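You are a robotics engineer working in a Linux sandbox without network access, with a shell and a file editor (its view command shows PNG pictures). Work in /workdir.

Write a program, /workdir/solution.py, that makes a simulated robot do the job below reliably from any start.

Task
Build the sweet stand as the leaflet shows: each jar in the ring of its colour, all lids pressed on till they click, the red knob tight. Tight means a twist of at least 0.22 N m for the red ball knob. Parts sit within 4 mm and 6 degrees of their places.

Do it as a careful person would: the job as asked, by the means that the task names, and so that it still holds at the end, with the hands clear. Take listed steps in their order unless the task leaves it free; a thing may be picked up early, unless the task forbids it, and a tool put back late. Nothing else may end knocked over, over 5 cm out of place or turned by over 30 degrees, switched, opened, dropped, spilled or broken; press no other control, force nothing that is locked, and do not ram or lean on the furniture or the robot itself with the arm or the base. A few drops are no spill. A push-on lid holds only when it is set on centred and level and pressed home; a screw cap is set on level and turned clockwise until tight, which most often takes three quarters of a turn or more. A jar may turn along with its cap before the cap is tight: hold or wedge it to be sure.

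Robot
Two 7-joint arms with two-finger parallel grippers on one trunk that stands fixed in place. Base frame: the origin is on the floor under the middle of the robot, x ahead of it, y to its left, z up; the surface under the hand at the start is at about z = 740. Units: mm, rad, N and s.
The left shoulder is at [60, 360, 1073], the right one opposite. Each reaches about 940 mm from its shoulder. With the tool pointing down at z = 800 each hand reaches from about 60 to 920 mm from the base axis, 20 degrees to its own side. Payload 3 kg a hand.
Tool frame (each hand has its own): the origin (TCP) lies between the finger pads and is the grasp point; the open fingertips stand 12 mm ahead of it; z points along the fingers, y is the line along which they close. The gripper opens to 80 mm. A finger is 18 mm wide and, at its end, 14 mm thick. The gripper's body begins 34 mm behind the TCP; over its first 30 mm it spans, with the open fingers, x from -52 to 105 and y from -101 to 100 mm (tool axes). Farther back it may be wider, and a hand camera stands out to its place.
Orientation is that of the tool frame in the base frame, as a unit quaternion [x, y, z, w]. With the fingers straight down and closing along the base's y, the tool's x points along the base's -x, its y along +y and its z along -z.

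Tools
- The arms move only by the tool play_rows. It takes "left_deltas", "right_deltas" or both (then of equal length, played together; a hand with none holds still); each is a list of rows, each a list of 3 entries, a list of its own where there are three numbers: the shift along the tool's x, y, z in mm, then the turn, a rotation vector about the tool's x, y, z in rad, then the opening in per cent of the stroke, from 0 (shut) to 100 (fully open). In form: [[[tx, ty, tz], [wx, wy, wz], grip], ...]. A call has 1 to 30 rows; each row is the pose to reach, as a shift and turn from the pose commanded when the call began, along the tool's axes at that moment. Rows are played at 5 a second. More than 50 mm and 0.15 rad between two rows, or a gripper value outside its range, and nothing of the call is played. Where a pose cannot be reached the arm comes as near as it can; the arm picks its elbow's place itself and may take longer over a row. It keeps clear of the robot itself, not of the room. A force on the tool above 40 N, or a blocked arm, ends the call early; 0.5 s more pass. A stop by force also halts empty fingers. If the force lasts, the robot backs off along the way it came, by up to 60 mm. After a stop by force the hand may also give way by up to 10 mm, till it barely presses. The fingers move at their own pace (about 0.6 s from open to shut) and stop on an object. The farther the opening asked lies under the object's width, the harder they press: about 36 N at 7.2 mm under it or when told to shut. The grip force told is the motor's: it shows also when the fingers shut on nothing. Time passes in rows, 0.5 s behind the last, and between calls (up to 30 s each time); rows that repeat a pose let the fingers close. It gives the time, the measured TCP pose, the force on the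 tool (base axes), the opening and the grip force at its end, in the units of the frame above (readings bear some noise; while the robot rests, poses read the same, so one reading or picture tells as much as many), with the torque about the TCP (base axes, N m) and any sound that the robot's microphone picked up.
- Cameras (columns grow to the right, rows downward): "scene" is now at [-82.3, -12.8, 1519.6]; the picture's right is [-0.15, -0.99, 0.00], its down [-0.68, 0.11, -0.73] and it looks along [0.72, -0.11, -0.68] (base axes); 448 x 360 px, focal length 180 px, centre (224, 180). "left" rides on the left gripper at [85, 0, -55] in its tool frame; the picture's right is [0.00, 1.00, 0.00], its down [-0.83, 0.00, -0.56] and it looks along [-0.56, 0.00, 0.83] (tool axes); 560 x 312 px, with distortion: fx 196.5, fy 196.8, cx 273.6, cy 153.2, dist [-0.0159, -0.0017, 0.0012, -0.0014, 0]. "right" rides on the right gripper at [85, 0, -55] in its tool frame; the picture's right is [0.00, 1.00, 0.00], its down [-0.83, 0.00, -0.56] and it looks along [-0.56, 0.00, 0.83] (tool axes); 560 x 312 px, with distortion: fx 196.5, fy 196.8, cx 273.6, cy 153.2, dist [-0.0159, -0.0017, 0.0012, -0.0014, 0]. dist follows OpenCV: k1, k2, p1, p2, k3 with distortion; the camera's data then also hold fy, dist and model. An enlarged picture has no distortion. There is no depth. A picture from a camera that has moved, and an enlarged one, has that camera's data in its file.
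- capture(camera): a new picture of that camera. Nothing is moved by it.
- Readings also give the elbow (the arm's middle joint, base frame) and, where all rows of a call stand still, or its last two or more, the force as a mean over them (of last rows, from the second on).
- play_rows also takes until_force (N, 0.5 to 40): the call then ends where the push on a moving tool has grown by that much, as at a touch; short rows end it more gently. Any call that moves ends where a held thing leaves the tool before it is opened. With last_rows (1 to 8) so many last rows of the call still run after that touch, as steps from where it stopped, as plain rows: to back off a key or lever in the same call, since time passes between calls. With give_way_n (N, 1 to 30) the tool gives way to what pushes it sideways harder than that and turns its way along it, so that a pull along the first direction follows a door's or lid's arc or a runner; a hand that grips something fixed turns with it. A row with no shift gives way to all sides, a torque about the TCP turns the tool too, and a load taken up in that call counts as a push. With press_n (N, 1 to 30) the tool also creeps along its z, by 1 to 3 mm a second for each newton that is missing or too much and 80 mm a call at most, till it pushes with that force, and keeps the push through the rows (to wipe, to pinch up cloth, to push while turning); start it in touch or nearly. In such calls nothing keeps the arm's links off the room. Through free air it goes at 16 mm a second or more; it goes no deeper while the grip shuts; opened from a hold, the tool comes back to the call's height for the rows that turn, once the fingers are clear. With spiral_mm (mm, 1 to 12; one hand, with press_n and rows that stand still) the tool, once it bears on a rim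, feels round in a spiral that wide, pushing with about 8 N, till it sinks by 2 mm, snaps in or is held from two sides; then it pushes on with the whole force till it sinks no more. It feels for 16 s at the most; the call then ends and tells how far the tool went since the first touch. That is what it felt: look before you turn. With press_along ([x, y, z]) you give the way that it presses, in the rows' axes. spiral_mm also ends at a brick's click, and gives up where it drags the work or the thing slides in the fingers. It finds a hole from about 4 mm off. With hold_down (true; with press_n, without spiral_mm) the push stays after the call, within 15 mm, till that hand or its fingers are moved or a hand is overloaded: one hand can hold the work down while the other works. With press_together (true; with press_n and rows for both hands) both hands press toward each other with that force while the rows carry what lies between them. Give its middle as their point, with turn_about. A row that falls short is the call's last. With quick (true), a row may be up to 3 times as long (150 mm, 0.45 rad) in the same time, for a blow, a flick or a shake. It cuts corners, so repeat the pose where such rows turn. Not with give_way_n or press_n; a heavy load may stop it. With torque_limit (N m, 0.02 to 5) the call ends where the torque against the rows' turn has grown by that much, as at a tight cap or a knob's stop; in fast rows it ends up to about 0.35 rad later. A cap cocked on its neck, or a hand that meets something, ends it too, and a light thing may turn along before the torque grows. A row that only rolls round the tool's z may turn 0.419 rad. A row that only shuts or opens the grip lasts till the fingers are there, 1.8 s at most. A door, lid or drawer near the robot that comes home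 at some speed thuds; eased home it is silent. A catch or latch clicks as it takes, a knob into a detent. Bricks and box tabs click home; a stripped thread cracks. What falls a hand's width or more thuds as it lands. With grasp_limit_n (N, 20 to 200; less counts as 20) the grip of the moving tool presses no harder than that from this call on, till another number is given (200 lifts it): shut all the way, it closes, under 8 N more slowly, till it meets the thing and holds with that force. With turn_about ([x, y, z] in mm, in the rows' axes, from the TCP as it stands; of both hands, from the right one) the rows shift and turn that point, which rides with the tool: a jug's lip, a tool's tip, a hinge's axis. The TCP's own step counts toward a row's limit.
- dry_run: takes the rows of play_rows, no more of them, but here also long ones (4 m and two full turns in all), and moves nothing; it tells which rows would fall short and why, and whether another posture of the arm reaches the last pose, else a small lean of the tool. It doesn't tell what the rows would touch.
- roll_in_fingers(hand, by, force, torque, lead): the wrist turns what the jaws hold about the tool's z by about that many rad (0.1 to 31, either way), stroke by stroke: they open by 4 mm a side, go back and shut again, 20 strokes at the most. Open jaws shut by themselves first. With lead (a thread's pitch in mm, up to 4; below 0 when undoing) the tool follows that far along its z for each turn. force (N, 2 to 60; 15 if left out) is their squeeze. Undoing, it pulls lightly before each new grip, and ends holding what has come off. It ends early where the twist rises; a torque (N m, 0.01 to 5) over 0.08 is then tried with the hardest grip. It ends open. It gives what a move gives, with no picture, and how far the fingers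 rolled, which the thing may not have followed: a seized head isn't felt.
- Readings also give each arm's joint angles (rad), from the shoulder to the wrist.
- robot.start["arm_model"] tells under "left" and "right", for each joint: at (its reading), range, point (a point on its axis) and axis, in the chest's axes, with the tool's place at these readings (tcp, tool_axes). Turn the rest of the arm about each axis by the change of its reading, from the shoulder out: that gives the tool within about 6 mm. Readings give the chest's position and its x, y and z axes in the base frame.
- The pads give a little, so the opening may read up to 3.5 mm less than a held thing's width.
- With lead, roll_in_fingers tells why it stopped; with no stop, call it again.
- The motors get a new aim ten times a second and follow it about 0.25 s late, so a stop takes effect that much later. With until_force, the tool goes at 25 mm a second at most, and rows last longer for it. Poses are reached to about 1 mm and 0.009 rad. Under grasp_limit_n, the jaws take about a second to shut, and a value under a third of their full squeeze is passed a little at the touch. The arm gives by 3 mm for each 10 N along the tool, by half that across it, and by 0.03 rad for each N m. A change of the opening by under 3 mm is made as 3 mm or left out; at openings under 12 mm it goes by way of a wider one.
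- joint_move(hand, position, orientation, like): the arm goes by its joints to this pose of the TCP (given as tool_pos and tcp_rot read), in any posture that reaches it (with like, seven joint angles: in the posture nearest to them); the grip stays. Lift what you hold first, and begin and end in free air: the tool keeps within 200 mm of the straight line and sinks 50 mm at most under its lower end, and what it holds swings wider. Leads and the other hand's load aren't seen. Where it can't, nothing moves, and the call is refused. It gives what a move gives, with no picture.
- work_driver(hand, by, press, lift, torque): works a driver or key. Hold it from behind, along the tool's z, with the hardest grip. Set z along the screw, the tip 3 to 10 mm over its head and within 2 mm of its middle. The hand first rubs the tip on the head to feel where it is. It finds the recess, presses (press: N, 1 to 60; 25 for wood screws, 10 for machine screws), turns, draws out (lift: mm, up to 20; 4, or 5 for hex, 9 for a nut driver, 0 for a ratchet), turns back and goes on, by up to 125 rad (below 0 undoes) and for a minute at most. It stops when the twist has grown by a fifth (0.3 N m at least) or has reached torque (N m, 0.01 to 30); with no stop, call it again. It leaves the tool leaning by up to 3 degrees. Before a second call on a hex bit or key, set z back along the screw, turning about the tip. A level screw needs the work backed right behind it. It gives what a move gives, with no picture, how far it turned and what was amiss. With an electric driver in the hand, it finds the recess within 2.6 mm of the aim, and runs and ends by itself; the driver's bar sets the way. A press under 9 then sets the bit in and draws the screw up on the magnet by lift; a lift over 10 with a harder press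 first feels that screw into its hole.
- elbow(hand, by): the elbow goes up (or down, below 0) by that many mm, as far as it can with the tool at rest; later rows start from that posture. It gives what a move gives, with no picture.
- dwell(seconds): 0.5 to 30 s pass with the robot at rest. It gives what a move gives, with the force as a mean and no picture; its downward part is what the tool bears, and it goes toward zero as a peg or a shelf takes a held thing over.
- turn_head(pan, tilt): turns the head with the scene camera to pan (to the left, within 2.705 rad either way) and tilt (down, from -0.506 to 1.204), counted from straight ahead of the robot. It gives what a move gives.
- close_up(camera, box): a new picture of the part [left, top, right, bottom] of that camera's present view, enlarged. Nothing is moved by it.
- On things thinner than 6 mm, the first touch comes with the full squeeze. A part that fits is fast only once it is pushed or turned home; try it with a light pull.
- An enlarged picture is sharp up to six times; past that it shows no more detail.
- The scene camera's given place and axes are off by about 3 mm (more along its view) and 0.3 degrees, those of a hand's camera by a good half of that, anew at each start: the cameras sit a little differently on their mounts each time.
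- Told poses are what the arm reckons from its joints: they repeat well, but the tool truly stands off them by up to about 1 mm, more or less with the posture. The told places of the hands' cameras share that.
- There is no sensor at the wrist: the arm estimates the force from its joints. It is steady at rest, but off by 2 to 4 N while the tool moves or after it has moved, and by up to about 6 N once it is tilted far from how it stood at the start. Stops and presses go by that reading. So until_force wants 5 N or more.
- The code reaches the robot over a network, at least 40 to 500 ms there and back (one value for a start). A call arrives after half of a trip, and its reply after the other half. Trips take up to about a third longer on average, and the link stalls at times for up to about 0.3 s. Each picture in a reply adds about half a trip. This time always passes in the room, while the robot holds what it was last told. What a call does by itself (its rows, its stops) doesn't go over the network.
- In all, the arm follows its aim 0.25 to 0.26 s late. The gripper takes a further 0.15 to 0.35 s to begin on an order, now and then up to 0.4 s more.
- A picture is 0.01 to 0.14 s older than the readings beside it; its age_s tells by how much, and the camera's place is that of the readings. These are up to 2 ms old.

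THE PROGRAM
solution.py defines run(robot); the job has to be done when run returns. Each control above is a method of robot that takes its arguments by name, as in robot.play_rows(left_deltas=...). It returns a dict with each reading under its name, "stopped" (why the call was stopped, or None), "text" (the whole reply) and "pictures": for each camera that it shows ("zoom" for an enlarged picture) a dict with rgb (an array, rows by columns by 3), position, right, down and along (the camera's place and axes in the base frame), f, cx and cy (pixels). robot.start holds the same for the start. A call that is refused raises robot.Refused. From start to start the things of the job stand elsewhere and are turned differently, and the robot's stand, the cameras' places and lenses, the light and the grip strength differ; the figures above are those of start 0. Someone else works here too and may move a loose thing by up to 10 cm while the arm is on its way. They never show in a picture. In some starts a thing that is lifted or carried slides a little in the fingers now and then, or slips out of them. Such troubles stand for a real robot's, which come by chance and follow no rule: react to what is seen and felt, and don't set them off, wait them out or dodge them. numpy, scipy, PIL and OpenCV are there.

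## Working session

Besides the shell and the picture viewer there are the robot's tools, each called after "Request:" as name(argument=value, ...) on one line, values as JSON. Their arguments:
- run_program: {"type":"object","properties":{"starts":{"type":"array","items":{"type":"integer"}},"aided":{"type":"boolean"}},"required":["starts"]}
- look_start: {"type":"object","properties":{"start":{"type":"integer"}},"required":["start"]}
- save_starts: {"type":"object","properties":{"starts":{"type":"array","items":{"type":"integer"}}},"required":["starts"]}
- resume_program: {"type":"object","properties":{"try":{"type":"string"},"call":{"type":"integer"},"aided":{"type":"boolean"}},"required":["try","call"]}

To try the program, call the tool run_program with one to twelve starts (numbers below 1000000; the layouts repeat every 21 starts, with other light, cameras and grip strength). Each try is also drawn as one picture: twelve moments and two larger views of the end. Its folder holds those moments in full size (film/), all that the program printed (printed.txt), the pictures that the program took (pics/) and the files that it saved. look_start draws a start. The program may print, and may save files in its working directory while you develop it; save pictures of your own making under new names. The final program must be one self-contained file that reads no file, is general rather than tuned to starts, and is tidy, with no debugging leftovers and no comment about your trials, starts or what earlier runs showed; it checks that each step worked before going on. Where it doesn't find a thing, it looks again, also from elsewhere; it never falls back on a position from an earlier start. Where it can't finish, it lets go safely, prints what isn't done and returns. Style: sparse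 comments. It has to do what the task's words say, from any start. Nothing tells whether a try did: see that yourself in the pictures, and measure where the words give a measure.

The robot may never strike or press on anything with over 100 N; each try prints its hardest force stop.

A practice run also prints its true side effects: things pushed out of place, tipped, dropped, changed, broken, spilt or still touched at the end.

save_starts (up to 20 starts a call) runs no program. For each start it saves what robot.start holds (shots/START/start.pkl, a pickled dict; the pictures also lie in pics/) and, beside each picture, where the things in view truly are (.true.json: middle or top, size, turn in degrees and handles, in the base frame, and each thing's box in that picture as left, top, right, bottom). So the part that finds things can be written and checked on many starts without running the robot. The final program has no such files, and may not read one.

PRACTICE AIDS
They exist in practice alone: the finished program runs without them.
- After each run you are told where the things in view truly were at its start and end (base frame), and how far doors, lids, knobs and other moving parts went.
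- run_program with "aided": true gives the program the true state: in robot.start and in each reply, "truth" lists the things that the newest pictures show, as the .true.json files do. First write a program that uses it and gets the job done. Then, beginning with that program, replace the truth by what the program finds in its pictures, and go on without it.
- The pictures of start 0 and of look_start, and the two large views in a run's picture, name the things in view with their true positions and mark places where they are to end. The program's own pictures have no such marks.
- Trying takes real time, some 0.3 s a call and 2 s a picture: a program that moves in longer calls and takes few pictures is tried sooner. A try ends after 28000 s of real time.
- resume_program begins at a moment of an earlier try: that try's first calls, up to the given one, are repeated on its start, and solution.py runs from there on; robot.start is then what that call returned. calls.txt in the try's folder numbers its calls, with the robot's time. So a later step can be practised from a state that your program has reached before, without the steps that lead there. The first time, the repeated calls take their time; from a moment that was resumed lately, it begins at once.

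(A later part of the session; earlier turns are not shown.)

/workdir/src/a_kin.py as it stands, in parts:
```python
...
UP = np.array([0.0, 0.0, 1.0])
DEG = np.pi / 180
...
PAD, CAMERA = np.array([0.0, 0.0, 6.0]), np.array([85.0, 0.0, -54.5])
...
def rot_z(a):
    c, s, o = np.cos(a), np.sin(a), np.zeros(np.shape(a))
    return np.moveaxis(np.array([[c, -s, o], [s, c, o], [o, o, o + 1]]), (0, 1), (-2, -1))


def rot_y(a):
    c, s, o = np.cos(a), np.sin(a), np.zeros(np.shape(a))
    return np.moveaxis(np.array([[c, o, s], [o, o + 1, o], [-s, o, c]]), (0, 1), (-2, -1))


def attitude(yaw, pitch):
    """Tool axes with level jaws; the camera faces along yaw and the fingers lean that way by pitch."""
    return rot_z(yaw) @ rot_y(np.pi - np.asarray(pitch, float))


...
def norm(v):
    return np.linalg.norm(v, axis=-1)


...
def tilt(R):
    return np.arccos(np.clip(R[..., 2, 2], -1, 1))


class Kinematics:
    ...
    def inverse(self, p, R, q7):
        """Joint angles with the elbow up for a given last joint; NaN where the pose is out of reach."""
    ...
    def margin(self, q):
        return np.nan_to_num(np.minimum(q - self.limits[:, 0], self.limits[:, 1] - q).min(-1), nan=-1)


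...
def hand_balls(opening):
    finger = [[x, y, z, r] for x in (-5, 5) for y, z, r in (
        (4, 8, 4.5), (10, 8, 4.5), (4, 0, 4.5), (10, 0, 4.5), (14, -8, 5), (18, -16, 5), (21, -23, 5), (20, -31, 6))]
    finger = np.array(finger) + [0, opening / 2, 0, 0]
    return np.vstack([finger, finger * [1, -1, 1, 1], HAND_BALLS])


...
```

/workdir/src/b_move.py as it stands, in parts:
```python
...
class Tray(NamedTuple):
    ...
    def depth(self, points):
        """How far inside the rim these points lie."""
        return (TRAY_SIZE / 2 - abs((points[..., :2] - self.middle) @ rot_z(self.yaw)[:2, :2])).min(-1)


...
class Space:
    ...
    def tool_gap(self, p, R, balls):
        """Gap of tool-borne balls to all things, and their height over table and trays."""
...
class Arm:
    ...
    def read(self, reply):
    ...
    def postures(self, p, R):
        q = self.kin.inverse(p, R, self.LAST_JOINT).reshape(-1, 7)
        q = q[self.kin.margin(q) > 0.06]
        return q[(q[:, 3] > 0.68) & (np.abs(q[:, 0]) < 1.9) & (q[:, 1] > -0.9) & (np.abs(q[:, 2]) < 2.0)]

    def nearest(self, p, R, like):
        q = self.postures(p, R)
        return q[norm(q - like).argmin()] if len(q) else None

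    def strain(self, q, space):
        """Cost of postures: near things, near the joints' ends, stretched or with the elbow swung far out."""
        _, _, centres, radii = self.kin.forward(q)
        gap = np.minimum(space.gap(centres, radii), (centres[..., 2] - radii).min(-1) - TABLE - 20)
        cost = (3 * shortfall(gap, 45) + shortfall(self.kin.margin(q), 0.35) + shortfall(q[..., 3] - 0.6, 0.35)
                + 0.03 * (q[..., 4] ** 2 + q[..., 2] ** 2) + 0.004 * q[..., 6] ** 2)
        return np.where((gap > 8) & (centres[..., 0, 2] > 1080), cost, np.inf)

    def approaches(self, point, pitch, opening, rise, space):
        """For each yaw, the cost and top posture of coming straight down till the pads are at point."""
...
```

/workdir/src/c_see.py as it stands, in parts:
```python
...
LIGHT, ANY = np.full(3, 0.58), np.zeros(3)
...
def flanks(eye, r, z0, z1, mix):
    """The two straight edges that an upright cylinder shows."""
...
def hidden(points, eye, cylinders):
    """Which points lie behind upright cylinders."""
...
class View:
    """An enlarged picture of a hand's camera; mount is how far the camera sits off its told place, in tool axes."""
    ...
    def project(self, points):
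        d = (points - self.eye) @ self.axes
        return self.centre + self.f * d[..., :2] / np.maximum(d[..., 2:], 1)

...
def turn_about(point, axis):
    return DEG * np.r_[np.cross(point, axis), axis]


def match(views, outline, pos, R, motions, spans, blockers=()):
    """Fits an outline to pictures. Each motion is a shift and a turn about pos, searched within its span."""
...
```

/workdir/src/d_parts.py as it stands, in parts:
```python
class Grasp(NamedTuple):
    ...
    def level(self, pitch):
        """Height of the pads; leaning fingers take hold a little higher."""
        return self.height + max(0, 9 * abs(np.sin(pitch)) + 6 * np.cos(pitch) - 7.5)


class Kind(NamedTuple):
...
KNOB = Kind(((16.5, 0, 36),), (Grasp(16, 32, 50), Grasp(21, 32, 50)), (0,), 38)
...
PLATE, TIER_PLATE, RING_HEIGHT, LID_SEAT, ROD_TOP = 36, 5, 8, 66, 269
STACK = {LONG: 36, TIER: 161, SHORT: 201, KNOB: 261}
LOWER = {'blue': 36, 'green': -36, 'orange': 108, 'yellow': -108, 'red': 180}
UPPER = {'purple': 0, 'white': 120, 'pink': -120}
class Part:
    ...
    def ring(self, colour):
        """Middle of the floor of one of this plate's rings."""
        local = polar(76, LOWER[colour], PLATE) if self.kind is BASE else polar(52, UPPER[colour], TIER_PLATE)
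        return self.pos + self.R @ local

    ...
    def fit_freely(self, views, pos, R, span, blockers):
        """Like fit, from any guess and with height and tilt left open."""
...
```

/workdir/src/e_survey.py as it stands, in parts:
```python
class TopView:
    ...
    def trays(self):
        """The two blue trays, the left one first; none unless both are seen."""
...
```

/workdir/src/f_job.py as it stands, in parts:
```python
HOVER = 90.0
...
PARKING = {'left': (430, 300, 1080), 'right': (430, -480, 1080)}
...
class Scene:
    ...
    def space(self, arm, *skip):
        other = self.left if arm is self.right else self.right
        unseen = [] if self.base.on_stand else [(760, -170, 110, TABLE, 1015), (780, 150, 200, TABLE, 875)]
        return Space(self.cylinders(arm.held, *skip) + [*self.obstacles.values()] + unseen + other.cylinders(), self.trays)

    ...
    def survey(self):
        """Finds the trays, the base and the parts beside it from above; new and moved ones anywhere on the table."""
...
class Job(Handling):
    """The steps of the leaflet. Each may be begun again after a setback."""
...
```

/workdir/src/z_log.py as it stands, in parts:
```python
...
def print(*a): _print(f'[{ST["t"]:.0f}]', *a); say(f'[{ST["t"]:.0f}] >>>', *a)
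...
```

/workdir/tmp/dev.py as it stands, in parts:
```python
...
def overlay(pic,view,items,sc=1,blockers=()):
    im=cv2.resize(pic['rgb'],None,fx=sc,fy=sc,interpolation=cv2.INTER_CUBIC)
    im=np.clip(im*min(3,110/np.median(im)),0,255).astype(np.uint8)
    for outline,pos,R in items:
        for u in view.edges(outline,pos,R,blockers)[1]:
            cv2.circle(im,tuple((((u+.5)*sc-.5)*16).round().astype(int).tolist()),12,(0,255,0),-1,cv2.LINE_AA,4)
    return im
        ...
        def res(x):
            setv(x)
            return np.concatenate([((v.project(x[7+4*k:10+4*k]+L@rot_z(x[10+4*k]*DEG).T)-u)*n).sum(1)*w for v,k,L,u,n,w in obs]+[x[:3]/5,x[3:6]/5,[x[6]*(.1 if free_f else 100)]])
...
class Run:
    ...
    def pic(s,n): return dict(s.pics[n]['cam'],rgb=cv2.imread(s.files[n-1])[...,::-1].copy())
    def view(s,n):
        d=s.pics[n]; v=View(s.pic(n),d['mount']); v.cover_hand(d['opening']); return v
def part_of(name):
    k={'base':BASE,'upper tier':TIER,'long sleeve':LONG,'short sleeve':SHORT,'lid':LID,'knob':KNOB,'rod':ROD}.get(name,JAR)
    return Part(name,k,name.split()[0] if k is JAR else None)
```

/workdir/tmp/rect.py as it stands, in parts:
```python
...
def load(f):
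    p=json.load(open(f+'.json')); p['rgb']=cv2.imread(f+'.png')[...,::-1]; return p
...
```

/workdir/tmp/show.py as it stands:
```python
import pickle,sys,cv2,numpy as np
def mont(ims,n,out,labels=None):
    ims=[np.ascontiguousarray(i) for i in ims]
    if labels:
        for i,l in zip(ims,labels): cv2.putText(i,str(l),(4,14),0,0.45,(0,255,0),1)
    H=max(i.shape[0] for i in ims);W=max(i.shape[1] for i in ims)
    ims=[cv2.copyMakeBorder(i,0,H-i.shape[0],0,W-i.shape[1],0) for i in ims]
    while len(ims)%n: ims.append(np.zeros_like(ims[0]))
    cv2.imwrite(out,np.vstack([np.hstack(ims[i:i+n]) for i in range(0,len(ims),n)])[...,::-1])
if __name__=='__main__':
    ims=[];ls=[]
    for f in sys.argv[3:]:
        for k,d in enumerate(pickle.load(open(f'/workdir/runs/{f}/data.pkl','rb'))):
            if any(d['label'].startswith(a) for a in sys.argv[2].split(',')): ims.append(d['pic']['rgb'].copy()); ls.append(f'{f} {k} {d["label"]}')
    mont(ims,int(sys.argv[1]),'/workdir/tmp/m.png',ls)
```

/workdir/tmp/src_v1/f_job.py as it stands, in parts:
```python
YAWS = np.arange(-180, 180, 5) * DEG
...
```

```bash
cd /workdir; cat tmp/mock.py tmp/far.py tmp/pt.py; cat tmp/t8.py
```

```text
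import pickle,sys,json,numpy as np
src=open(sys.argv[1]).read(); G={}; exec(src,G)
from scipy.spatial.transform import Rotation
class Robot:
    class Refused(Exception): pass
    def __init__(s,n):
        s.start=pickle.load(open(f'/workdir/shots/{n}/start.pkl','rb')); s.st=dict(s.start); s.T=json.load(open(f'/workdir/shots/{n}/pics/000_scene.true.json'))
        if isinstance(s.T,dict): s.T=s.T[[k for k in s.T if isinstance(s.T[k],list)][0]]
        s.n=0
    def capture(s,camera): return dict(truth=s.T,pictures={camera:s.start['pictures'][camera]})
    def close_up(s,camera,box): return dict(truth=s.T,pictures=dict(zoom={}))
    def play_rows(s,**k): return s.st
    def joint_move(s,hand,position,orientation,like):
        s.n+=1
        s.st=dict(s.st); s.st[hand+'_tool_pos']=position; s.st[hand+'_tcp_rot']=orientation; s.st[hand+'_joint angles']=like; print(hand,np.round(position),np.round(like,2)); return s.st
import os; os.chdir('/tmp')
for n in sys.argv[2:]:
    r=Robot(n); G['run'](r); print('moves',r.n)
import json,pickle,sys,time
exec(open('/workdir/src/a_kin.py').read()+open('/workdir/src/b_move.py').read())
class Rb: pass
rb=Rb(); rb.start=pickle.load(open('/workdir/shots/0/start.pkl','rb'))
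arm=Arm(rb,'right')
YAWS=np.arange(-180,180,5)*DEG
for (bx,by,yaw) in [(752,-142,0),(763,-138,3),(789,-195,4),(785,-189,-1),(790,-140,0)]:
    print('base',bx,by,round(np.hypot(bx-60,by+360)))
    ring=lambda a,r,z:np.array([bx+r*np.cos((a+yaw)*DEG),by+r*np.sin((a+yaw)*DEG),z])
    base=[(bx,by,112,740,784),(bx,by,5,740,1009)]
    jars=[(*ring(a,76,0)[:2],27,776,851) for a in (180,108,-36,-108)]
    top=base+[(bx,by,86,901,914),(bx,by,12,901,1001),(bx,by,16,1005,1037)]
    for name,pt,cyl,w,rise in [('blue jar',ring(36,76,846),base,50,40),('blue jar95',ring(36,76,846),base+jars,50,95),('blue lid',ring(36,76,863.5),base+jars,26,50),('purple jar',ring(0,52,976),top,50,60),('purple lid',ring(0,52,993.5),top,26,50)]:
        sp=Space(cyl,890+60); out=[]
        for th in (0,5,10,15,20,25,30):
            c,q=arm.approaches(pt,th*DEG,YAWS,hand_balls(w),rise,sp,6*UP)
            i=c.argmin(); R=attitude(YAWS[i],th*DEG)
            g=sp.tool_gap(pt-R[:,2]*6+np.linspace(0,rise,6)[:,None]*UP,R,hand_balls(w))[0].min()
            out.append(f'{th}:{c[i]:.1f}/y{YAWS[i]/DEG:.0f}/g{g:.0f}/q4 {q[i][3]:.2f}' if np.isfinite(c[i]) else f'{th}:-')
        print('  ',name,' '.join(out))
print(arm.kin.limits)
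"""stdin: '@@ file', then blocks '<<<<' old '====' new '>>>>'; in old, a line '....' stands for anything between."""
import sys,re
txt=sys.stdin.read(); files={}
for sec in re.split(r'^@@ ',txt,flags=re.M)[1:]:
    name,body=sec.split('\n',1); path='/workdir/src/'+name.strip()
    s=files.get(path) or open(path).read()
    for old,new in re.findall(r'^<<<<\n(.*?)^====\n(.*?)^>>>>$',body,flags=re.M|re.S):
        if '....\n' in old:
            a,b=old.split('....\n'); a=a.rstrip('\n'); b=b.rstrip('\n'); assert s.count(a)==1,(name,a,s.count(a))
            i=s.index(a); j=s.index(b,i); s=s[:i]+new+s[j:]
        else:
            o,n=old[:-1],new[:-1]
            if not new: o=old
            assert s.count(o)==1,(name,o,s.count(o)); s=s.replace(o,n)
    files[path]=s
for p,s in files.items(): open(p,'w').write(s)
print('patched',len(files))
exec(open('/workdir/tmp/dev.py').read())
ims=[]
for n in sys.argv[1:]:
    r=Run(n); ks=[k for k,d in r.pics.items() if 'survey' in d['by']][:9]
    top=TopView([View(r.pic(k),r.pics[k]['mount']) for k in ks]); T=top.trays(); print(n,T)
    L=list(top.layers(748)); w=[s*np.exp(-norm(top.CELLS-v.eye[:2])/40) for (t,s),v in zip(L,top.views)]
    im=np.exp(sum(t*x[...,None] for (t,s),x in zip(L,w))/(sum(w)[...,None]+1e-12))-15; im=np.clip(im*120/np.median(im[60:220]),0,255).astype(np.uint8)
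    for t in T: im[abs(t.depth(top.CELLS))<1]=(255,0,0)
    ims.append(np.ascontiguousarray(im[::-1,::-1]))
mont(ims,2,'/workdir/tmp/m.png',sys.argv[1:])
```

```bash
cd /workdir; export OPENBLAS_NUM_THREADS=1; cat > tmp/off.py <<'E'
"""offline scene from a run's first survey"""
exec(open('/workdir/tmp/dev.py').read())
exec(compile(open('/workdir/src/f_job.py').read(),'/workdir/src/f_job.py','exec'))
class Stub:
    class Refused(Exception): pass
    def __init__(s,n): s.start=pickle.load(open(f'/workdir/shots/{n%21}/start.pkl','rb'))
def scene(run,first=None):
    r=Run(run); job=Job(Stub(int(run.split('start')[1])))
    ks=[k for k,d in r.pics.items() if 'overview' in d['by']]
    ks=ks[:9] if first is None else [k for k in ks if k>=first][:9]
    job.overview=lambda spread:[View(r.pic(k),r.pics[k]['mount']) for k in ks]
    def park(arm):
        p,R=np.array(PARKING[arm.side]),attitude(0.,0.); arm.q=arm.nearest(p,R,arm.q); arm.p,arm.R=p*1.,R; arm.parked=True
    job.park=park
    for a in job.arms: park(a)
    job.survey()
    return r,job
E
cat > tmp/k1.py <<'E'
exec(open('/workdir/tmp/off.py').read())
for run in ('020_start3','020_start7','019_start8'):
    r,job=scene(run); k=job.knob; print(run,k.pos,job.trays[0], 'depth',job.trays[0].depth(k.pos),'base',job.base.pos)
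    for arm in job.arms:
        sp=job.space(arm,k)
        for g in KNOB.grasps:
            out=[]
            for p in (0,10,20,30,40,-20,-40):
                c,_=arm.approaches(k.pos+g.level(p*DEG)*UP,p*DEG,g.opening,HOVER,sp); out.append(f'{p}:{c.min():.1f}@{YAWS[c.argmin()]/DEG:.0f}')
            print('  ',arm.side,g.height,*out)
E
python3 tmp/k1.py
```

```text
020_start3 [813.51  14.76 744.  ] Tray(middle=array([724., 114.]), yaw=np.float64(-0.05235987755982989)) depth 59.57940859881744 base [ 749.73 -199.16  740.  ]
   left 16 0:inf@-180 10:inf@-180 20:inf@-180 30:inf@-180 40:inf@-180 -20:0.9@150 -40:inf@-180
   left 21 0:inf@-180 10:inf@-180 20:inf@-180 30:inf@-180 40:inf@-180 -20:0.7@150 -40:inf@-180
   right 16 0:inf@-180 10:inf@-180 20:inf@-180 30:inf@-180 40:inf@-180 -20:inf@-180 -40:inf@-180
   right 21 0:inf@-180 10:inf@-180 20:inf@-180 30:inf@-180 40:inf@-180 -20:inf@-180 -40:inf@-180
020_start7 [788.33 159.19 744.  ] Tray(middle=array([718., 108.]), yaw=np.float64(0.0)) depth 88.16972303564694 base [ 757.01 -191.2   740.  ]
   left 16 0:inf@-180 10:1.5@-160 20:inf@-180 30:inf@-180 40:inf@-180 -20:inf@-180 -40:inf@-180
   left 21 0:inf@-180 10:1.3@-160 20:inf@-180 30:inf@-180 40:inf@-180 -20:inf@-180 -40:inf@-180
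   right 16 0:inf@-180 10:inf@-180 20:inf@-180 30:inf@-180 40:inf@-180 -20:inf@-180 -40:inf@-180
   right 21 0:inf@-180 10:inf@-180 20:inf@-180 30:inf@-180 40:inf@-180 -20:inf@-180 -40:inf@-180
019_start8 [870.85  -9.22 744.  ] Tray(middle=array([774., 114.]), yaw=np.float64(-0.10471975511965978)) depth 41.58104374373063 base [ 789.82 -197.1   740.  ]
   left 16 0:inf@-180 10:inf@-180 20:inf@-180 30:inf@-180 40:inf@-180 -20:inf@-180 -40:inf@-180
   left 21 0:inf@-180 10:inf@-180 20:inf@-180 30:inf@-180 40:inf@-180 -20:inf@-180 -40:inf@-180
   right 16 0:inf@-180 10:inf@-180 20:inf@-180 30:inf@-180 40:inf@-180 -20:inf@-180 -40:inf@-180
   right 21 0:inf@-180 10:inf@-180 20:inf@-180 30:inf@-180 40:inf@-180 -20:inf@-180 -40:inf@-180
```

```bash
cd /workdir; export OPENBLAS_NUM_THREADS=1; cat >> tmp/off.py <<'E'
def advance(job,stage):
    """puts parts on the stand: 1 jars, 2 lids, 3 long, 4 tier, 5 short, 6 knob, 7 upper jars"""
    b=job.base
    def on(p,pos): p.pos,p.on_stand,p.fitted=pos,True,True
    lids=sorted(job.lids,key=lambda l:-norm(l.pos-job.right.kin.shoulder))
    for c,l in zip(LOWER,lids):
        if stage>=1: on(job.jars[c],b.ring(c))
        if stage>=2: on(l,b.ring(c)+LID_SEAT*UP)
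    for s,p in ((3,job.long),(4,job.tier),(5,job.short),(6,job.knob)):
        if stage>=s: on(p,b.pos+STACK[p.kind]*UP); p.R=b.R
    if stage>=7:
        for c in UPPER: on(job.jars[c],job.tier.ring(c))
E
cat > tmp/k1.py <<'E'
exec(open('/workdir/tmp/off.py').read())
for run in sys.argv[1:]:
    r,job=scene(run); advance(job,5); k=job.knob; print(run,k.pos,'depth',job.trays[0].depth(k.pos).round(),'base',job.base.pos,[(job.jars[c].pos-k.pos)[:2].round().tolist() for c in UPPER],[(np.array(o[:2])-k.pos[:2]).round().tolist() for o in job.obstacles.values()])
    for arm in job.arms:
        sp=job.space(arm,k)
        for g in KNOB.grasps:
            out=[]
            for p in (0,10,20,30,40,-20,-40):
                c,_=arm.approaches(k.pos+g.level(p*DEG)*UP,p*DEG,g.opening,HOVER,sp); out.append(f'{p}:{c.min():.1f}@{YAWS[c.argmin()]/DEG:.0f}' if np.isfinite(c.min()) else f'{p}:-')
            print('  ',arm.side,g.height,*out)
E
python3 tmp/k1.py 019_start8 019_start3 018_start7 019_start1 019_start5 019_start6 018_start2 018_start4 019_start0
```

```text
019_start8 [870.85  -9.22 744.  ] depth 42.0 base [ 789.82 -197.1   740.  ] [[-202.0, 171.0], [-85.0, 235.0], [-99.0, 84.0]] [[23.0, 227.0], [15.0, 139.0]]
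   left 16 0:- 10:- 20:- 30:- 40:- -20:- -40:-
   left 21 0:- 10:- 20:- 30:- 40:- -20:- -40:-
   right 16 0:- 10:- 20:- 30:- 40:- -20:- -40:-
   right 21 0:- 10:- 20:- 30:- 40:- -20:- -40:-
019_start3 [813.5   14.71 744.  ] depth 60.0 base [ 749.74 -199.09  740.  ] [[-198.0, 143.0], [-84.0, 212.0], [-93.0, 61.0]] [[25.0, 206.0], [-17.0, 163.0]]
   left 16 0:- 10:- 20:0.1@-70 30:0.5@-65 40:- -20:0.5@170 -40:-
   left 21 0:- 10:- 20:0.1@-70 30:0.3@-65 40:1.7@-60 -20:0.3@-175 -40:1.7@120
   right 16 0:- 10:- 20:0.6@10 30:1.2@-5 40:- -20:0.7@-170 -40:-
   right 21 0:- 10:- 20:0.3@5 30:0.8@0 40:1.8@-5 -20:0.3@-175 -40:1.8@175
018_start7 [788.4  159.23 744.  ] depth 88.0 base [ 756.92 -191.24  740.  ] [[-166.0, -57.0], [-70.0, 62.0], [-71.0, -89.0]] [[40.0, 62.0], [38.0, -143.0]]
   left 16 0:0.0@-80 10:0.0@90 20:0.1@85 30:0.6@80 40:- -20:0.0@-95 -40:2.2@-105
   left 21 0:0.0@0 10:0.0@90 20:0.1@85 30:0.5@85 40:2.1@75 -20:0.0@-90 -40:1.6@-100
   right 16 0:- 10:- 20:- 30:- 40:- -20:- -40:-
   right 21 0:- 10:- 20:- 30:- 40:- -20:- -40:-
019_start1 [835.73   7.96 744.  ] depth 34.0 base [ 777.09 -210.42  740.  ] [[-229.0, 136.0], [-116.0, 207.0], [-122.0, 55.0]] [[-6.0, 205.0], [-26.0, 109.0]]
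   left 16 0:- 10:- 20:- 30:0.1@-55 40:- -20:- -40:0.4@130
   left 21 0:- 10:- 20:- 30:0.0@-55 40:0.2@-55 -20:- -40:0.3@125
   right 16 0:- 10:- 20:- 30:0.5@20 40:- -20:- -40:1.3@175
   right 21 0:- 10:- 20:- 30:0.2@20 40:1.2@0 -20:- -40:0.9@175
019_start5 [826.4   34.42 744.  ] depth 40.0 base [ 732.24 -143.67  740.  ] [[-220.0, 152.0], [-34.0, 165.0], [-140.0, 125.0]] [[-1.0, 229.0], [-39.0, 95.0]]
   left 16 0:- 10:- 20:0.3@-50 30:0.3@-45 40:- -20:0.4@135 -40:0.4@130
   left 21 0:- 10:- 20:0.1@-45 30:0.1@-45 40:0.1@-45 -20:0.2@135 -40:0.2@130
   right 16 0:- 10:- 20:- 30:- 40:- -20:- -40:-
   right 21 0:- 10:- 20:- 30:- 40:- -20:- -40:-
019_start6 [808.92  38.32 744.  ] depth 70.0 base [ 749.   -201.44  740.  ] [[-201.0, 113.0], [-91.0, 191.0], [-89.0, 39.0]] [[20.0, 194.0], [37.0, 110.0]]
   left 16 0:- 10:0.2@15 20:0.4@10 30:1.7@-50 40:- -20:0.7@-170 -40:-
   left 21 0:- 10:0.2@15 20:0.3@10 30:1.3@5 40:- -20:0.6@-170 -40:-
   right 16 0:- 10:- 20:- 30:1.8@5 40:- -20:- -40:-
   right 21 0:- 10:- 20:- 30:1.3@5 40:- -20:- -40:-
018_start2 [800.42  -3.63 744.  ] depth 48.0 base [ 722.7  -203.31  740.  ] [[-187.0, 149.0], [-75.0, 222.0], [-108.0, 122.0]] [[34.0, 220.0], [-11.0, 70.0]]
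   left 16 0:- 10:- 20:0.1@-65 30:0.3@-70 40:- -20:0.1@140 -40:0.7@130
   left 21 0:- 10:- 20:0.0@-30 30:0.1@-30 40:0.2@-70 -20:0.0@145 -40:0.4@130
   right 16 0:- 10:1.1@25 20:0.2@25 30:0.5@-30 40:- -20:0.4@150 -40:1.3@145
   right 21 0:- 10:0.6@20 20:0.1@-30 30:0.2@-30 40:0.7@-25 -20:0.1@150 -40:0.7@145
018_start4 [843.84  47.92 744.  ] depth 41.0 base [ 765.99 -152.81  740.  ] [[-224.0, 145.0], [-117.0, 224.0], [-100.0, 15.0]] [[-7.0, 228.0], [-2.0, 76.0]]
   left 16 0:- 10:- 20:1.9@-35 30:1.6@-40 40:- -20:1.4@145 -40:-
   left 21 0:- 10:- 20:0.6@-40 30:1.2@-40 40:- -20:0.8@140 -40:-
   right 16 0:- 10:- 20:- 30:- 40:- -20:- -40:-
   right 21 0:- 10:- 20:- 30:- 40:- -20:- -40:-
019_start0 [823.74  27.93 744.  ] depth 40.0 base [ 751.59 -142.53  740.  ] [[-221.0, 151.0], [-111.0, 227.0], [-111.0, 76.0]] [[-1.0, 228.0], [-22.0, 109.0]]
   left 16 0:- 10:- 20:0.3@-60 30:0.4@-60 40:- -20:1.5@135 -40:0.2@120
   left 21 0:- 10:- 20:0.3@-60 30:0.4@-60 40:0.4@-60 -20:1.4@130 -40:0.1@120
   right 16 0:- 10:- 20:- 30:- 40:- -20:- -40:-
   right 21 0:- 10:- 20:- 30:- 40:- -20:- -40:-
```

```bash
cd /workdir; export OPENBLAS_NUM_THREADS=1; cat > tmp/k2.py <<'E'
exec(open('/workdir/tmp/off.py').read())
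r,job=scene('019_start8'); advance(job,5); k=job.knob
def show():
    for arm in job.arms:
        sp=job.space(arm,k)
        for g in KNOB.grasps:
            out=[]
            for p in (0,10,20,30,35,40,45,-20,-30,-40,-50,-60):
                c,_=arm.approaches(k.pos+g.level(p*DEG)*UP,p*DEG,g.opening,HOVER,sp); out.append(f'{p}:{c.min():.1f}@{YAWS[c.argmin()]/DEG:.0f}' if np.isfinite(c.min()) else f'{p}:-')
            print('  ',arm.side,g.height,*out)
show(); job.jars['pink'].pos=None; show()
E
python3 tmp/k2.py; python3 - <<'E'
import json,glob,numpy as np
for n in range(20):
    T={}
    for f in glob.glob(f'/workdir/shots/{n}/pics/*.true.json'):
        for t in json.load(open(f))['things']: T[t['name']]=t['centre']
    k=[v for kk,v in T.items() if 'knob' in kk]
    if k: print(n,k[0],round(np.hypot(k[0][0]-60,k[0][1]-360)),round(np.hypot(k[0][0]-60,k[0][1]+360)),T.get('sweet stand base'))
E
```

```text
   left 16 0:- 10:- 20:- 30:- 35:- 40:- 45:- -20:- -30:- -40:- -50:- -60:-
   left 21 0:- 10:- 20:- 30:- 35:- 40:- 45:- -20:- -30:- -40:- -50:- -60:-
   right 16 0:- 10:- 20:- 30:- 35:- 40:- 45:- -20:- -30:- -40:- -50:- -60:-
   right 21 0:- 10:- 20:- 30:- 35:- 40:- 45:- -20:- -30:- -40:- -50:- -60:-
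   left 16 0:- 10:- 20:- 30:- 35:- 40:- 45:- -20:- -30:- -40:- -50:- -60:-
   left 21 0:- 10:- 20:- 30:- 35:- 40:- 45:- -20:- -30:- -40:- -50:- -60:-
   right 16 0:- 10:- 20:- 30:- 35:- 40:- 45:- -20:- -30:- -40:- -50:- -60:-
   right 21 0:- 10:- 20:- 30:- 35:- 40:- 45:- -20:- -30:- -40:- -50:- -60:-
```

```bash
cd /workdir; export OPENBLAS_NUM_THREADS=1; cat > tmp/k2.py <<'E'
exec(open('/workdir/tmp/off.py').read())
r,job=scene('019_start8'); advance(job,5); k=job.knob
for arm,yaw0 in ((job.left,-25),(job.right,23)):
    sp=job.space(arm,k)
    for p in (20,30,35,40,45,50,-30,-40,-50,-60,-70):
        for dy in (-15,0,15):
            yaw=(yaw0+dy+(180 if p<0 else 0))*DEG; R=attitude(yaw,p*DEG); g=KNOB.grasps[1]
            low=k.pos+g.level(p*DEG)*UP-R@PAD
            q=arm.kin.inverse(low,R,arm.LAST_JOINT).reshape(-1,7); q=q[arm.kin.margin(q)>0.06]
            gap,fl=sp.tool_gap(low,R,hand_balls(g.opening)); qq=arm.postures(low,R)
            print(arm.side,p,dy,'q4max %.2f'%(q[:,3].max() if len(q) else 0),len(qq),'gap %.1f floor %.1f'%(gap,fl),'strain %.2f'%arm.strain(qq,sp).min() if len(qq) else '',end=' | ')
        print()
print(job.left.kin.limits)
E
python3 tmp/k2.py; python3 - <<'E'
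import json,glob,numpy as np
for n in range(20):
    T={}
    for f in glob.glob(f'/workdir/shots/{n}/pics/*.true.json'):
        d=json.load(open(f))
        for t in d[[k for k in d if isinstance(d[k],list)][0]]: T[t['name']]=t['centre']
    k=[v for kk,v in T.items() if 'knob' in kk]
    print(n,k and (k[0],round(np.hypot(k[0][0]-60,k[0][1]-360)),round(np.hypot(k[0][0]-60,k[0][1]+360))),T.get('sweet stand base'))
E
```

```text
left 20 -15 q4max 0.00 0 gap -17.8 floor 9.5  | left 20 0 q4max 0.00 0 gap -5.2 floor 6.1  | left 20 15 q4max 0.00 0 gap 11.7 floor 6.1  | 
left 30 -15 q4max 0.00 0 gap -25.9 floor 6.5  | left 30 0 q4max 0.00 0 gap -6.7 floor 6.5  | left 30 15 q4max 0.00 0 gap 10.0 floor 6.5  | 
left 35 -15 q4max 0.00 0 gap -30.2 floor 6.6  | left 35 0 q4max 0.00 0 gap -6.8 floor 6.6  | left 35 15 q4max 0.00 0 gap 7.2 floor 6.6  | 
left 40 -15 q4max 0.64 0 gap -30.4 floor 0.6  | left 40 0 q4max 0.70 7 gap -6.8 floor 0.6 strain inf | left 40 15 q4max 0.65 0 gap 4.1 floor 0.6  | 
left 45 -15 q4max 0.73 14 gap -24.9 floor -9.2 strain inf | left 45 0 q4max 0.76 19 gap -6.8 floor -9.2 strain inf | left 45 15 q4max 0.74 15 gap 0.7 floor -9.2 strain inf | 
left 50 -15 q4max 0.77 20 gap -19.3 floor -18.9 strain inf | left 50 0 q4max 0.77 23 gap -6.6 floor -18.9 strain inf | left 50 15 q4max 0.77 21 gap -2.9 floor -18.9 strain inf | 
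left -30 -15 q4max 0.00 0 gap 15.4 floor 6.5  | left -30 0 q4max 0.00 0 gap 10.5 floor 6.5  | left -30 15 q4max 0.00 0 gap 10.0 floor 6.5  | 
left -40 -15 q4max 0.62 0 gap 1.7 floor 6.6  | left -40 0 q4max 0.70 8 gap 5.8 floor 6.6 strain inf | left -40 15 q4max 0.65 0 gap 4.1 floor 6.6  | 
left -50 -15 q4max 0.73 4 gap -8.7 floor 6.6 strain inf | left -50 0 q4max 0.77 20 gap -3.7 floor 6.6 strain inf | left -50 15 q4max 0.77 21 gap -2.9 floor 6.6 strain inf | 
left -60 -15 q4max 0.74 6 gap -26.2 floor 5.9 strain inf | left -60 0 q4max 0.63 0 gap -22.4 floor 5.9  | left -60 15 q4max 0.75 16 gap -17.2 floor 5.9 strain inf | 
left -70 -15 q4max 0.67 0 gap -48.8 floor -6.9  | left -70 0 q4max 0.00 0 gap -32.6 floor -6.9  | left -70 15 q4max 0.65 0 gap -27.2 floor -6.9  | 
right 20 -15 q4max 0.00 0 gap 5.5 floor 6.1  | right 20 0 q4max 0.00 0 gap 3.6 floor 6.1  | right 20 15 q4max 0.00 0 gap -0.3 floor 6.1  | 
right 30 -15 q4max 0.00 0 gap 3.1 floor 6.5  | right 30 0 q4max 0.00 0 gap -3.9 floor 6.5  | right 30 15 q4max 0.00 0 gap -10.3 floor 6.5  | 
right 35 -15 q4max 0.69 5 gap 3.2 floor 2.4 strain inf | right 35 0 q4max 0.74 14 gap -8.5 floor 2.4 strain inf | right 35 15 q4max 0.69 6 gap -12.8 floor 6.6 strain inf | 
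right 40 -15 q4max 0.80 22 gap -1.7 floor -7.4 strain inf | right 40 0 q4max 0.83 24 gap -10.5 floor -7.4 strain inf | right 40 15 q4max 0.80 21 gap -20.2 floor 4.6 strain inf | 
right 45 -15 q4max 0.85 27 gap -7.9 floor -17.2 strain inf | right 45 0 q4max 0.87 30 gap -11.2 floor -17.2 strain inf | right 45 15 q4max 0.86 27 gap -28.4 floor -5.2 strain inf | 
right 50 -15 q4max 0.88 32 gap -13.5 floor -26.9 strain inf | right 50 0 q4max 0.88 38 gap -12.3 floor -26.9 strain inf | right 50 15 q4max 0.88 32 gap -33.7 floor -14.9 strain inf | 
right -30 -15 q4max 0.00 0 gap 3.1 floor 6.5  | right -30 0 q4max 0.00 0 gap -3.9 floor 6.5  | right -30 15 q4max 0.00 0 gap -0.5 floor 6.5  | 
right -40 -15 q4max 0.80 21 gap -1.7 floor 6.6 strain inf | right -40 0 q4max 0.83 22 gap -10.5 floor 6.6 strain inf | right -40 15 q4max 0.80 9 gap -20.2 floor 12.8 strain inf | 
right -50 -15 q4max 0.88 32 gap -13.5 floor 6.6 strain inf | right -50 0 q4max 0.88 28 gap -12.3 floor 6.6 strain inf | right -50 15 q4max 0.86 13 gap -33.7 floor 10.7 strain inf | 
right -60 -15 q4max 0.87 38 gap -24.5 floor -2.1 strain inf | right -60 0 q4max 0.79 28 gap -22.8 floor -2.1 strain inf | right -60 15 q4max 0.85 20 gap -40.8 floor -2.1 strain inf | 
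right -70 -15 q4max 0.81 11 gap -26.7 floor -14.9 strain inf | right -70 0 q4max 0.00 0 gap -38.0 floor -14.9  | right -70 15 q4max 0.79 9 gap -47.3 floor -14.9 strain inf | 
[[-2.86  2.86]
 [-1.73  1.73]
 [-2.86  2.86]
 [ 0.1   3.04]
 [-2.86  2.86]
 [-0.58  3.12]
 [-3.65  2.08]]
0 [] [752.0, -142.0, 874.0]
1 [] [778.0, -209.0, 874.0]
2 [] [723.0, -204.0, 874.0]
3 [] [750.0, -199.0, 874.0]
4 [] [767.0, -153.0, 874.0]
5 [] [732.0, -143.0, 874.0]
6 [] [751.0, -199.0, 874.0]
7 [] [757.0, -191.0, 874.0]
8 [] [789.0, -195.0, 874.0]
9 [] [763.0, -138.0, 874.0]
10 [] [768.0, -216.0, 874.0]
11 [] [728.0, -202.0, 874.0]
12 [] [743.0, -209.0, 874.0]
13 [] [714.0, -204.0, 874.0]
14 [] [725.0, -195.0, 874.0]
15 [] [785.0, -189.0, 874.0]
16 [] [732.0, -215.0, 874.0]
17 [] [784.0, -207.0, 874.0]
18 [] [758.0, -164.0, 874.0]
19 [] [773.0, -209.0, 874.0]
```

```bash
cd /workdir; export OPENBLAS_NUM_THREADS=1; cat > tmp/k2.py <<'E'
exec(open('/workdir/tmp/off.py').read())
r,job=scene(sys.argv[1]); k=job.knob
print({p.name:(p.pos-k.pos)[:2].round().tolist() for p in job.parts if norm(p.pos-k.pos)<260})
def show(t):
    print(t,end=': ')
    for arm in job.arms:
        sp=job.space(arm,k); g=KNOB.grasps[1]; out=[]
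        for p in (20,30,35,40,45,-30,-35,-40,-45,-50,-60):
            c,_=arm.approaches(k.pos+g.level(p*DEG)*UP,p*DEG,g.opening,HOVER,sp)
            if np.isfinite(c.min()): out.append(f'{p}:{c.min():.1f}@{YAWS[c.argmin()]/DEG:.0f}')
        print(arm.side,*out,end=' | ')
    print()
show('start')
for c in LOWER:
    job.jars[c].pos=job.base.ring(c); show(c)
job.jars['pink'].pos=None; show('nopink')
for c in LOWER: job.jars[c].pos=None
show('nojars')
E
python3 tmp/k2.py 019_start8;python3 tmp/k2.py 018_start4
```

```text
{'base': [-81.0, -188.0], 'rod': [-81.0, -188.0], 'long sleeve': [23.0, 227.0], 'short sleeve': [15.0, 139.0], 'knob': [0.0, 0.0], 'red jar': [-73.0, 153.0], 'orange jar': [-216.0, 17.0], 'yellow jar': [-211.0, 98.0], 'green jar': [-107.0, 7.0], 'pink jar': [-99.0, 84.0], 'white jar': [-85.0, 235.0]}
start: left | right | 
blue: left | right | 
green: left | right | 
orange: left | right | 
yellow: left | right | 
red: left | right | 
nopink: left | right | 
nojars: left | right | 
{'base': [-78.0, -201.0], 'rod': [-78.0, -201.0], 'long sleeve': [-7.0, 228.0], 'short sleeve': [-2.0, 76.0], 'knob': [0.0, 0.0], 'red jar': [-115.0, 148.0], 'orange jar': [-219.0, -7.0], 'yellow jar': [-221.0, 70.0], 'green jar': [-19.0, 139.0], 'pink jar': [-100.0, 15.0], 'white jar': [-117.0, 224.0]}
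start: left 20:1.7@-40 30:1.4@20 35:3.1@20 -30:1.9@-160 -35:3.0@-160 | right | 
blue: left 20:1.7@-40 30:1.4@20 35:3.1@20 -30:1.9@-160 -35:3.0@-160 | right | 
green: left 20:1.7@-40 30:1.4@20 35:3.1@20 -30:1.9@-160 -35:3.0@-160 | right | 
orange: left 20:1.7@-40 30:1.0@20 35:2.1@20 -30:1.5@-160 -35:2.1@-160 | right | 
yellow: left 20:1.7@-40 30:1.0@20 35:2.1@20 -30:1.5@-160 -35:2.1@-160 | right | 
red: left 20:1.7@-40 30:1.0@20 35:2.1@20 -30:1.5@-160 -35:2.1@-160 | right | 
nopink: left 20:1.7@-40 30:0.5@20 35:0.8@25 40:2.1@0 -30:0.5@-160 -35:0.8@-155 -40:1.4@-155 -45:2.1@-155 | right | 
nojars: left 20:1.7@-40 30:0.5@20 35:0.5@25 40:2.1@0 -30:0.5@-160 -35:0.5@-155 -40:0.9@-155 -45:1.3@-155 -50:1.9@-155 | right | 
```

```bash
cd /workdir; export OPENBLAS_NUM_THREADS=1; python3 tmp/pt.py <<'E'
@@ b_move.py
<<<<
        return np.where((gap > 8) & (centres[..., 0, 2] > 1080), cost, np.inf)
====
        return np.where((gap > 8) & (centres[..., 0, 2] > np.minimum(1080, centres[..., 2, 2] + 110)), cost, np.inf)
>>>>
E
python3 tmp/k2.py 019_start8;python3 tmp/k2.py 018_start4; python3 tmp/k1.py 019_start8
```

```text
patched 1
{'base': [-81.0, -188.0], 'rod': [-81.0, -188.0], 'long sleeve': [23.0, 227.0], 'short sleeve': [15.0, 139.0], 'knob': [0.0, 0.0], 'red jar': [-73.0, 153.0], 'orange jar': [-216.0, 17.0], 'yellow jar': [-211.0, 98.0], 'green jar': [-107.0, 7.0], 'pink jar': [-99.0, 84.0], 'white jar': [-85.0, 235.0]}
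start: left | right | 
blue: left | right | 
green: left | right | 
orange: left | right 40:2.9@0 -40:3.0@-180 | 
yellow: left 40:2.9@-20 -40:2.7@155 | right 40:2.8@0 -40:2.8@-180 | 
red: left 40:2.9@-20 -40:2.7@155 | right 40:2.8@0 -40:2.8@-180 | 
nopink: left 40:1.9@-30 -40:2.0@150 -45:2.7@150 -50:3.6@150 | right 40:2.8@0 -40:2.8@-175 | 
nojars: left 40:1.9@-30 -40:2.0@150 -45:2.7@150 -50:3.6@150 | right 35:1.4@25 40:2.5@0 -35:0.6@-145 -40:0.6@-145 -45:1.8@-145 -50:3.5@-150 | 
{'base': [-78.0, -201.0], 'rod': [-78.0, -201.0], 'long sleeve': [-7.0, 228.0], 'short sleeve': [-2.0, 76.0], 'knob': [0.0, 0.0], 'red jar': [-115.0, 148.0], 'orange jar': [-219.0, -7.0], 'yellow jar': [-221.0, 70.0], 'green jar': [-19.0, 139.0], 'pink jar': [-100.0, 15.0], 'white jar': [-117.0, 224.0]}
start: left 20:1.0@-50 30:1.2@20 35:3.0@20 -30:1.7@-155 -35:3.0@-160 | right 35:3.5@20 -35:3.6@-160 | 
blue: left 20:1.0@-50 30:1.2@20 35:3.0@20 -30:1.7@-155 -35:3.0@-160 | right 35:3.5@20 -35:3.6@-160 | 
green: left 20:1.0@-50 30:1.2@20 35:3.0@20 -30:1.7@-155 -35:3.0@-160 | right 35:3.5@20 -35:3.6@-160 | 
orange: left 20:1.0@-50 30:1.0@20 35:2.1@20 -30:1.5@-155 -35:2.1@-160 | right 35:3.0@20 -35:3.0@-160 | 
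yellow: left 20:1.0@-50 30:1.0@20 35:2.1@20 -30:1.5@-155 -35:2.1@-160 | right 35:3.0@20 -35:3.0@-160 | 
red: left 20:1.0@-50 30:1.0@20 35:2.1@20 -30:1.5@-155 -35:2.1@-160 | right 35:3.0@20 -35:3.0@-160 | 
nopink: left 20:0.5@-55 30:0.4@25 35:0.8@25 40:1.9@-75 -30:0.4@-155 -35:0.8@-155 -40:1.4@-155 -45:2.1@-155 | right 35:1.8@25 40:2.7@35 -35:1.9@-155 -40:2.0@-155 -45:2.7@-155 | 
nojars: left 20:0.5@-55 30:0.2@25 35:0.4@25 40:1.9@-75 -30:0.3@-155 -35:0.2@-150 -40:0.3@-145 -45:0.4@-145 -50:0.8@-145 | right 35:0.8@30 40:1.9@35 -35:0.5@-145 -40:0.2@-145 -45:1.0@-145 -50:2.2@-150 | 
019_start8 [870.85  -9.22 744.  ] depth 42.0 base [ 789.82 -197.1   740.  ] [[-202.0, 171.0], [-85.0, 235.0], [-99.0, 84.0]] [[23.0, 227.0], [15.0, 139.0]]
   left 16 0:- 10:- 20:- 30:- 40:- -20:- -40:-
   left 21 0:- 10:- 20:- 30:- 40:2.9@-20 -20:- -40:2.7@155
   right 16 0:- 10:- 20:- 30:- 40:- -20:- -40:-
   right 21 0:- 10:- 20:- 30:- 40:- -20:- -40:-
```

```bash
cd /workdir; export OPENBLAS_NUM_THREADS=1; cp -r src tmp/src_v3; python3 tmp/pt.py <<'E'
@@ c_see.py
<<<<
def arc(eye, centre, r, mix, part=0, inner=False):
    """A level circle; part 1 is its half that faces the eye, -1 the other half."""
....
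def line(a, b, out, mix, step=2.0):
====
def arc(eye, centre, r, mix, part=0, inner=False, out=None):
    """A level circle; part 1 is its half that faces the eye, -1 the other half."""
    a = np.linspace(0, 2 * np.pi, int(24 + 1.2 * r), endpoint=False)
    radial = np.stack([np.cos(a), np.sin(a), 0 * a], 1)
    points = centre + r * radial
    out = (-radial if inner else radial) if out is None else out
    rows = np.stack(np.broadcast_arrays(points, np.cross(UP, radial), out, mix), 1)
    return rows[part * ((eye - points) * radial).sum(1) >= 0]


>>>>
@@ d_parts.py
<<<<
    rise: float = 0  # height over its place from which it comes straight down
....
TIER = Kind(
====
    rise: float = 0  # height over its place from which it comes straight down
    rests: tuple = ()  # how it may lie after a fall: tilt, and height of its foot


JAR = Kind(((27, 0, 57), (21.5, 57, 75)), (Grasp(69, 41, 56),), (0, 10, 5, 20, 30, 35), 60, ((90, 27),))
LID = Kind(((25.5, 0, 13), (8, 13, 28)), (Grasp(20.5, 14.6, 34),), (0, 10, 5, 20, 30, 35), 50, ((141, 26), (90, 25), (180, 28)))
LONG = Kind(((10, 0, 125),), (Grasp(113, 19.4, 40),), (55, 60), 256, ((90, 10),))
SHORT = Kind(((10, 0, 60),), (Grasp(37, 19.4, 40), Grasp(47, 19.4, 40)), (0, 10, 20), 100, ((90, 10),))
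>>>>
<<<<
(0,), 38)
====
(0,), 38, ((67, 8.3),))
>>>>
<<<<
    def outline(self, eye):
        top = self.height * UP
====
    def outline(self, eye):
        top, beside = self.height * UP, eye[2] - self.height / 2 < 0.8 * np.hypot(*eye[:2])
>>>>
<<<<
            rows = [arc(eye, 16.5 * UP, 26.8, mix, 1), arc(eye, 36.4 * UP, 26.8, ANY, 1), arc(eye, 3.6 * UP, 26.8, ANY, 1),
....
        elif self.kind is KNOB:
====
            rows = [arc(eye, 16.5 * UP, 26.8, mix, 1, out=-UP), arc(eye, 36.4 * UP, 26.8, ANY, 1), flanks(eye, 26.8, 8, 55, ANY),
                    arc(eye, 3.6 * UP, 26.8, ANY, np.sign(eye[2])), arc(eye, 74.6 * UP, 20.6, ANY, np.sign(75 - eye[2]))]
            rows += [flanks(eye, 20.6, 64, 75, ANY)] if beside else []
        elif self.kind is LID and eye[2] < 0:
            rows = [arc(eye, 0 * UP, 25, ANY), arc(eye, 0 * UP, 21, ANY), arc(eye, 10.7 * UP, 25.1, ANY, 1), flanks(eye, 25, 0, 11, ANY)]
        elif self.kind is LID:
            rim = arc(eye, 10.7 * UP, 25.1, ANY, int(eye[2] < 30))
            rows = [rim[~hidden(rim[:, 0], eye, [(0, 0, 8.5, 11, 28)])], arc(eye, 0.2 * UP, 25, ANY, 1),
                    flanks(eye, 25, 0, 11, ANY), arc(eye, 27.3 * UP, 7.2, ANY, -1 if eye[2] > 40 else 1)]
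>>>>
<<<<
            if eye[2] > top[2] + 15:
                rows += [arc(eye, top, 5.4, LIGHT, inner=True)]
====
            rows += [arc(eye, top, 5.4, LIGHT, inner=True)] if eye[2] > top[2] + 15 else []
            rows += [arc(eye, 0 * UP, 9.9, ANY, np.sign(eye[2]))] if beside else []
>>>>
E
cat > tmp/l1.py <<'E'
exec(open('/workdir/tmp/dev.py').read())
# fit lying parts from truth centre; overlays
def close_sets(r):
    ks=[k for k,d in r.pics.items() if d['by'][-2:]==['inspect','look'] and d['by'][-3]=='_run']
    return [ks[i:i+3] for i in range(0,len(ks),3)]
NAME={'orange sweet jar':'orange jar','purple sweet jar':'purple jar','yellow sweet jar':'yellow jar','long spacer sleeve':'long sleeve','short spacer sleeve':'short sleeve','jar lid':'lid'}
if __name__=='__main__':
  ims=[]
  for run in ('020_start3','020_start7'):
    r=Run(run)
    for ks in close_sets(r):
        V=[r.view(k) for k in ks]; mid=np.mean([v.eye for v in V],0)
        T=[t for k in ks for t in r.pics[k]['truth'] if t['tilt']>20]
        if not T: print(ks,'none'); continue
        t=min(T,key=lambda t:norm(np.array(t['centre'])[:2]-mid[:2]))
        if norm(np.array(t['centre'])[:2]-mid[:2])>70: print(ks,'far',t['name']); continue
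        part=part_of(NAME[t['name']]); res=[]
        for h in range(0,360,10):
            R=rot_z(h*DEG)@rot_y(t['tilt']*DEG); c=part.height/2*R[:,2]
            f=match(V,part.outline,t['centre']-c,R,[X,Y,turn_about(c,UP)],(4,4,6)); res.append((f.share,h,f))
        res.sort(key=lambda e:-e[0]); f=res[0][2]
        f2=part.fit_freely(V,f.pos,f.R,3,())
        print(run,ks,t['name'],t['centre'],t['yaw'],[(round(s,2),h) for s,h,_ in res[:6]],'free %.2f'%f2.share,f2.pos,round(tilt(f2.R)/DEG),round(np.arctan2(f2.R[1,2],f2.R[0,2])/DEG))
        if len(ims)<18:
          for k,v in zip(ks[:2],V):
            im=overlay(r.pic(k),v,[(part.outline,f2.pos,f2.R)],2); u=(v.project(f2.pos+part.height/2*f2.R[:,2])*2).astype(int)
            im=cv2.copyMakeBorder(im,200,200,200,200,0); ims.append(im[u[1]+60:u[1]+340,u[0]+60:u[0]+340])
  mont(ims,6,'/workdir/tmp/m.png')
E
python3 tmp/l1.py
```

```text
patched 2
020_start3 [35, 36, 37] orange sweet jar [636.0, -60.0, 766.0] -93.0 [(0.55, 170), (0.54, 180), (0.39, 0), (0.34, 350), (0.23, 190), (0.22, 270)] free 0.57 [673.18 -62.27 766.58] 90 177
020_start3 [38, 39, 40] purple sweet jar [720.0, 369.0, 767.0] -65.0 [(0.63, 210), (0.61, 200), (0.35, 30), (0.27, 20), (0.23, 190), (0.23, 220)] free 0.62 [753.57 385.38 767.53] 90 -155
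020_start3 [41, 42, 43] short spacer sleeve [603.0, 0.0, 754.0] 80.0 [(0.88, 350), (0.78, 170), (0.5, 340), (0.49, 0), (0.49, 160), (0.45, 180)] free 0.89 [574.84   4.33 753.86] 91 -10
020_start3 [44, 45, 46] long spacer sleeve [639.0, -108.0, 750.0] 112.0 [(0.62, 20), (0.58, 200), (0.5, 210), (0.46, 30), (0.33, 10), (0.31, 190)] free 0.62 [ 581.4  -132.57  749.27] 90 22
020_start3 [47, 48, 49] jar lid [627.0, -286.0, 755.0] 53.0 [(0.72, 140), (0.7, 130), (0.51, 150), (0.44, 120), (0.36, 160), (0.35, 100)] free 0.78 [ 633.97 -292.11  765.64] 142 137
[50, 51, 52] far jar lid
[53, 54, 55] far jar lid
020_start7 [37, 38, 39] yellow sweet jar [618.0, -76.0, 767.0] 101.0 [(0.58, 190), (0.5, 200), (0.38, 10), (0.36, 180), (0.26, 0), (0.26, 20)] free 0.57 [654.88 -69.35 768.04] 91 -170
020_start7 [40, 41, 42] orange sweet jar [719.0, 365.0, 767.0] 105.0 [(0.68, 200), (0.66, 190), (0.33, 20), (0.32, 10), (0.25, 210), (0.21, 180)] free 0.67 [756.19 375.68 767.57] 90 -164
020_start7 [43, 44, 45] short spacer sleeve [615.0, 0.0, 754.0] -85.0 [(0.9, 10), (0.89, 0), (0.81, 190), (0.8, 180), (0.39, 350), (0.39, 20)] free 0.91 [585.39  -2.59 754.09] 91 5
[46, 47, 48] far jar lid
020_start7 [49, 50, 51] long spacer sleeve [838.0, 80.0, 759.0] -157.0 [(0.93, 120), (0.87, 130), (0.58, 300), (0.54, 310), (0.36, 110), (0.28, 290)] free 0.94 [871.22  27.18 762.45] 94 122
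020_start7 [52, 53, 54] jar lid [615.0, -304.0, 755.0] 106.0 [(0.75, 210), (0.66, 200), (0.6, 220), (0.46, 190), (0.43, 230), (0.4, 180)] free 0.81 [ 622.41 -299.45  765.72] 143 -152
[55, 56, 57] far jar lid
```

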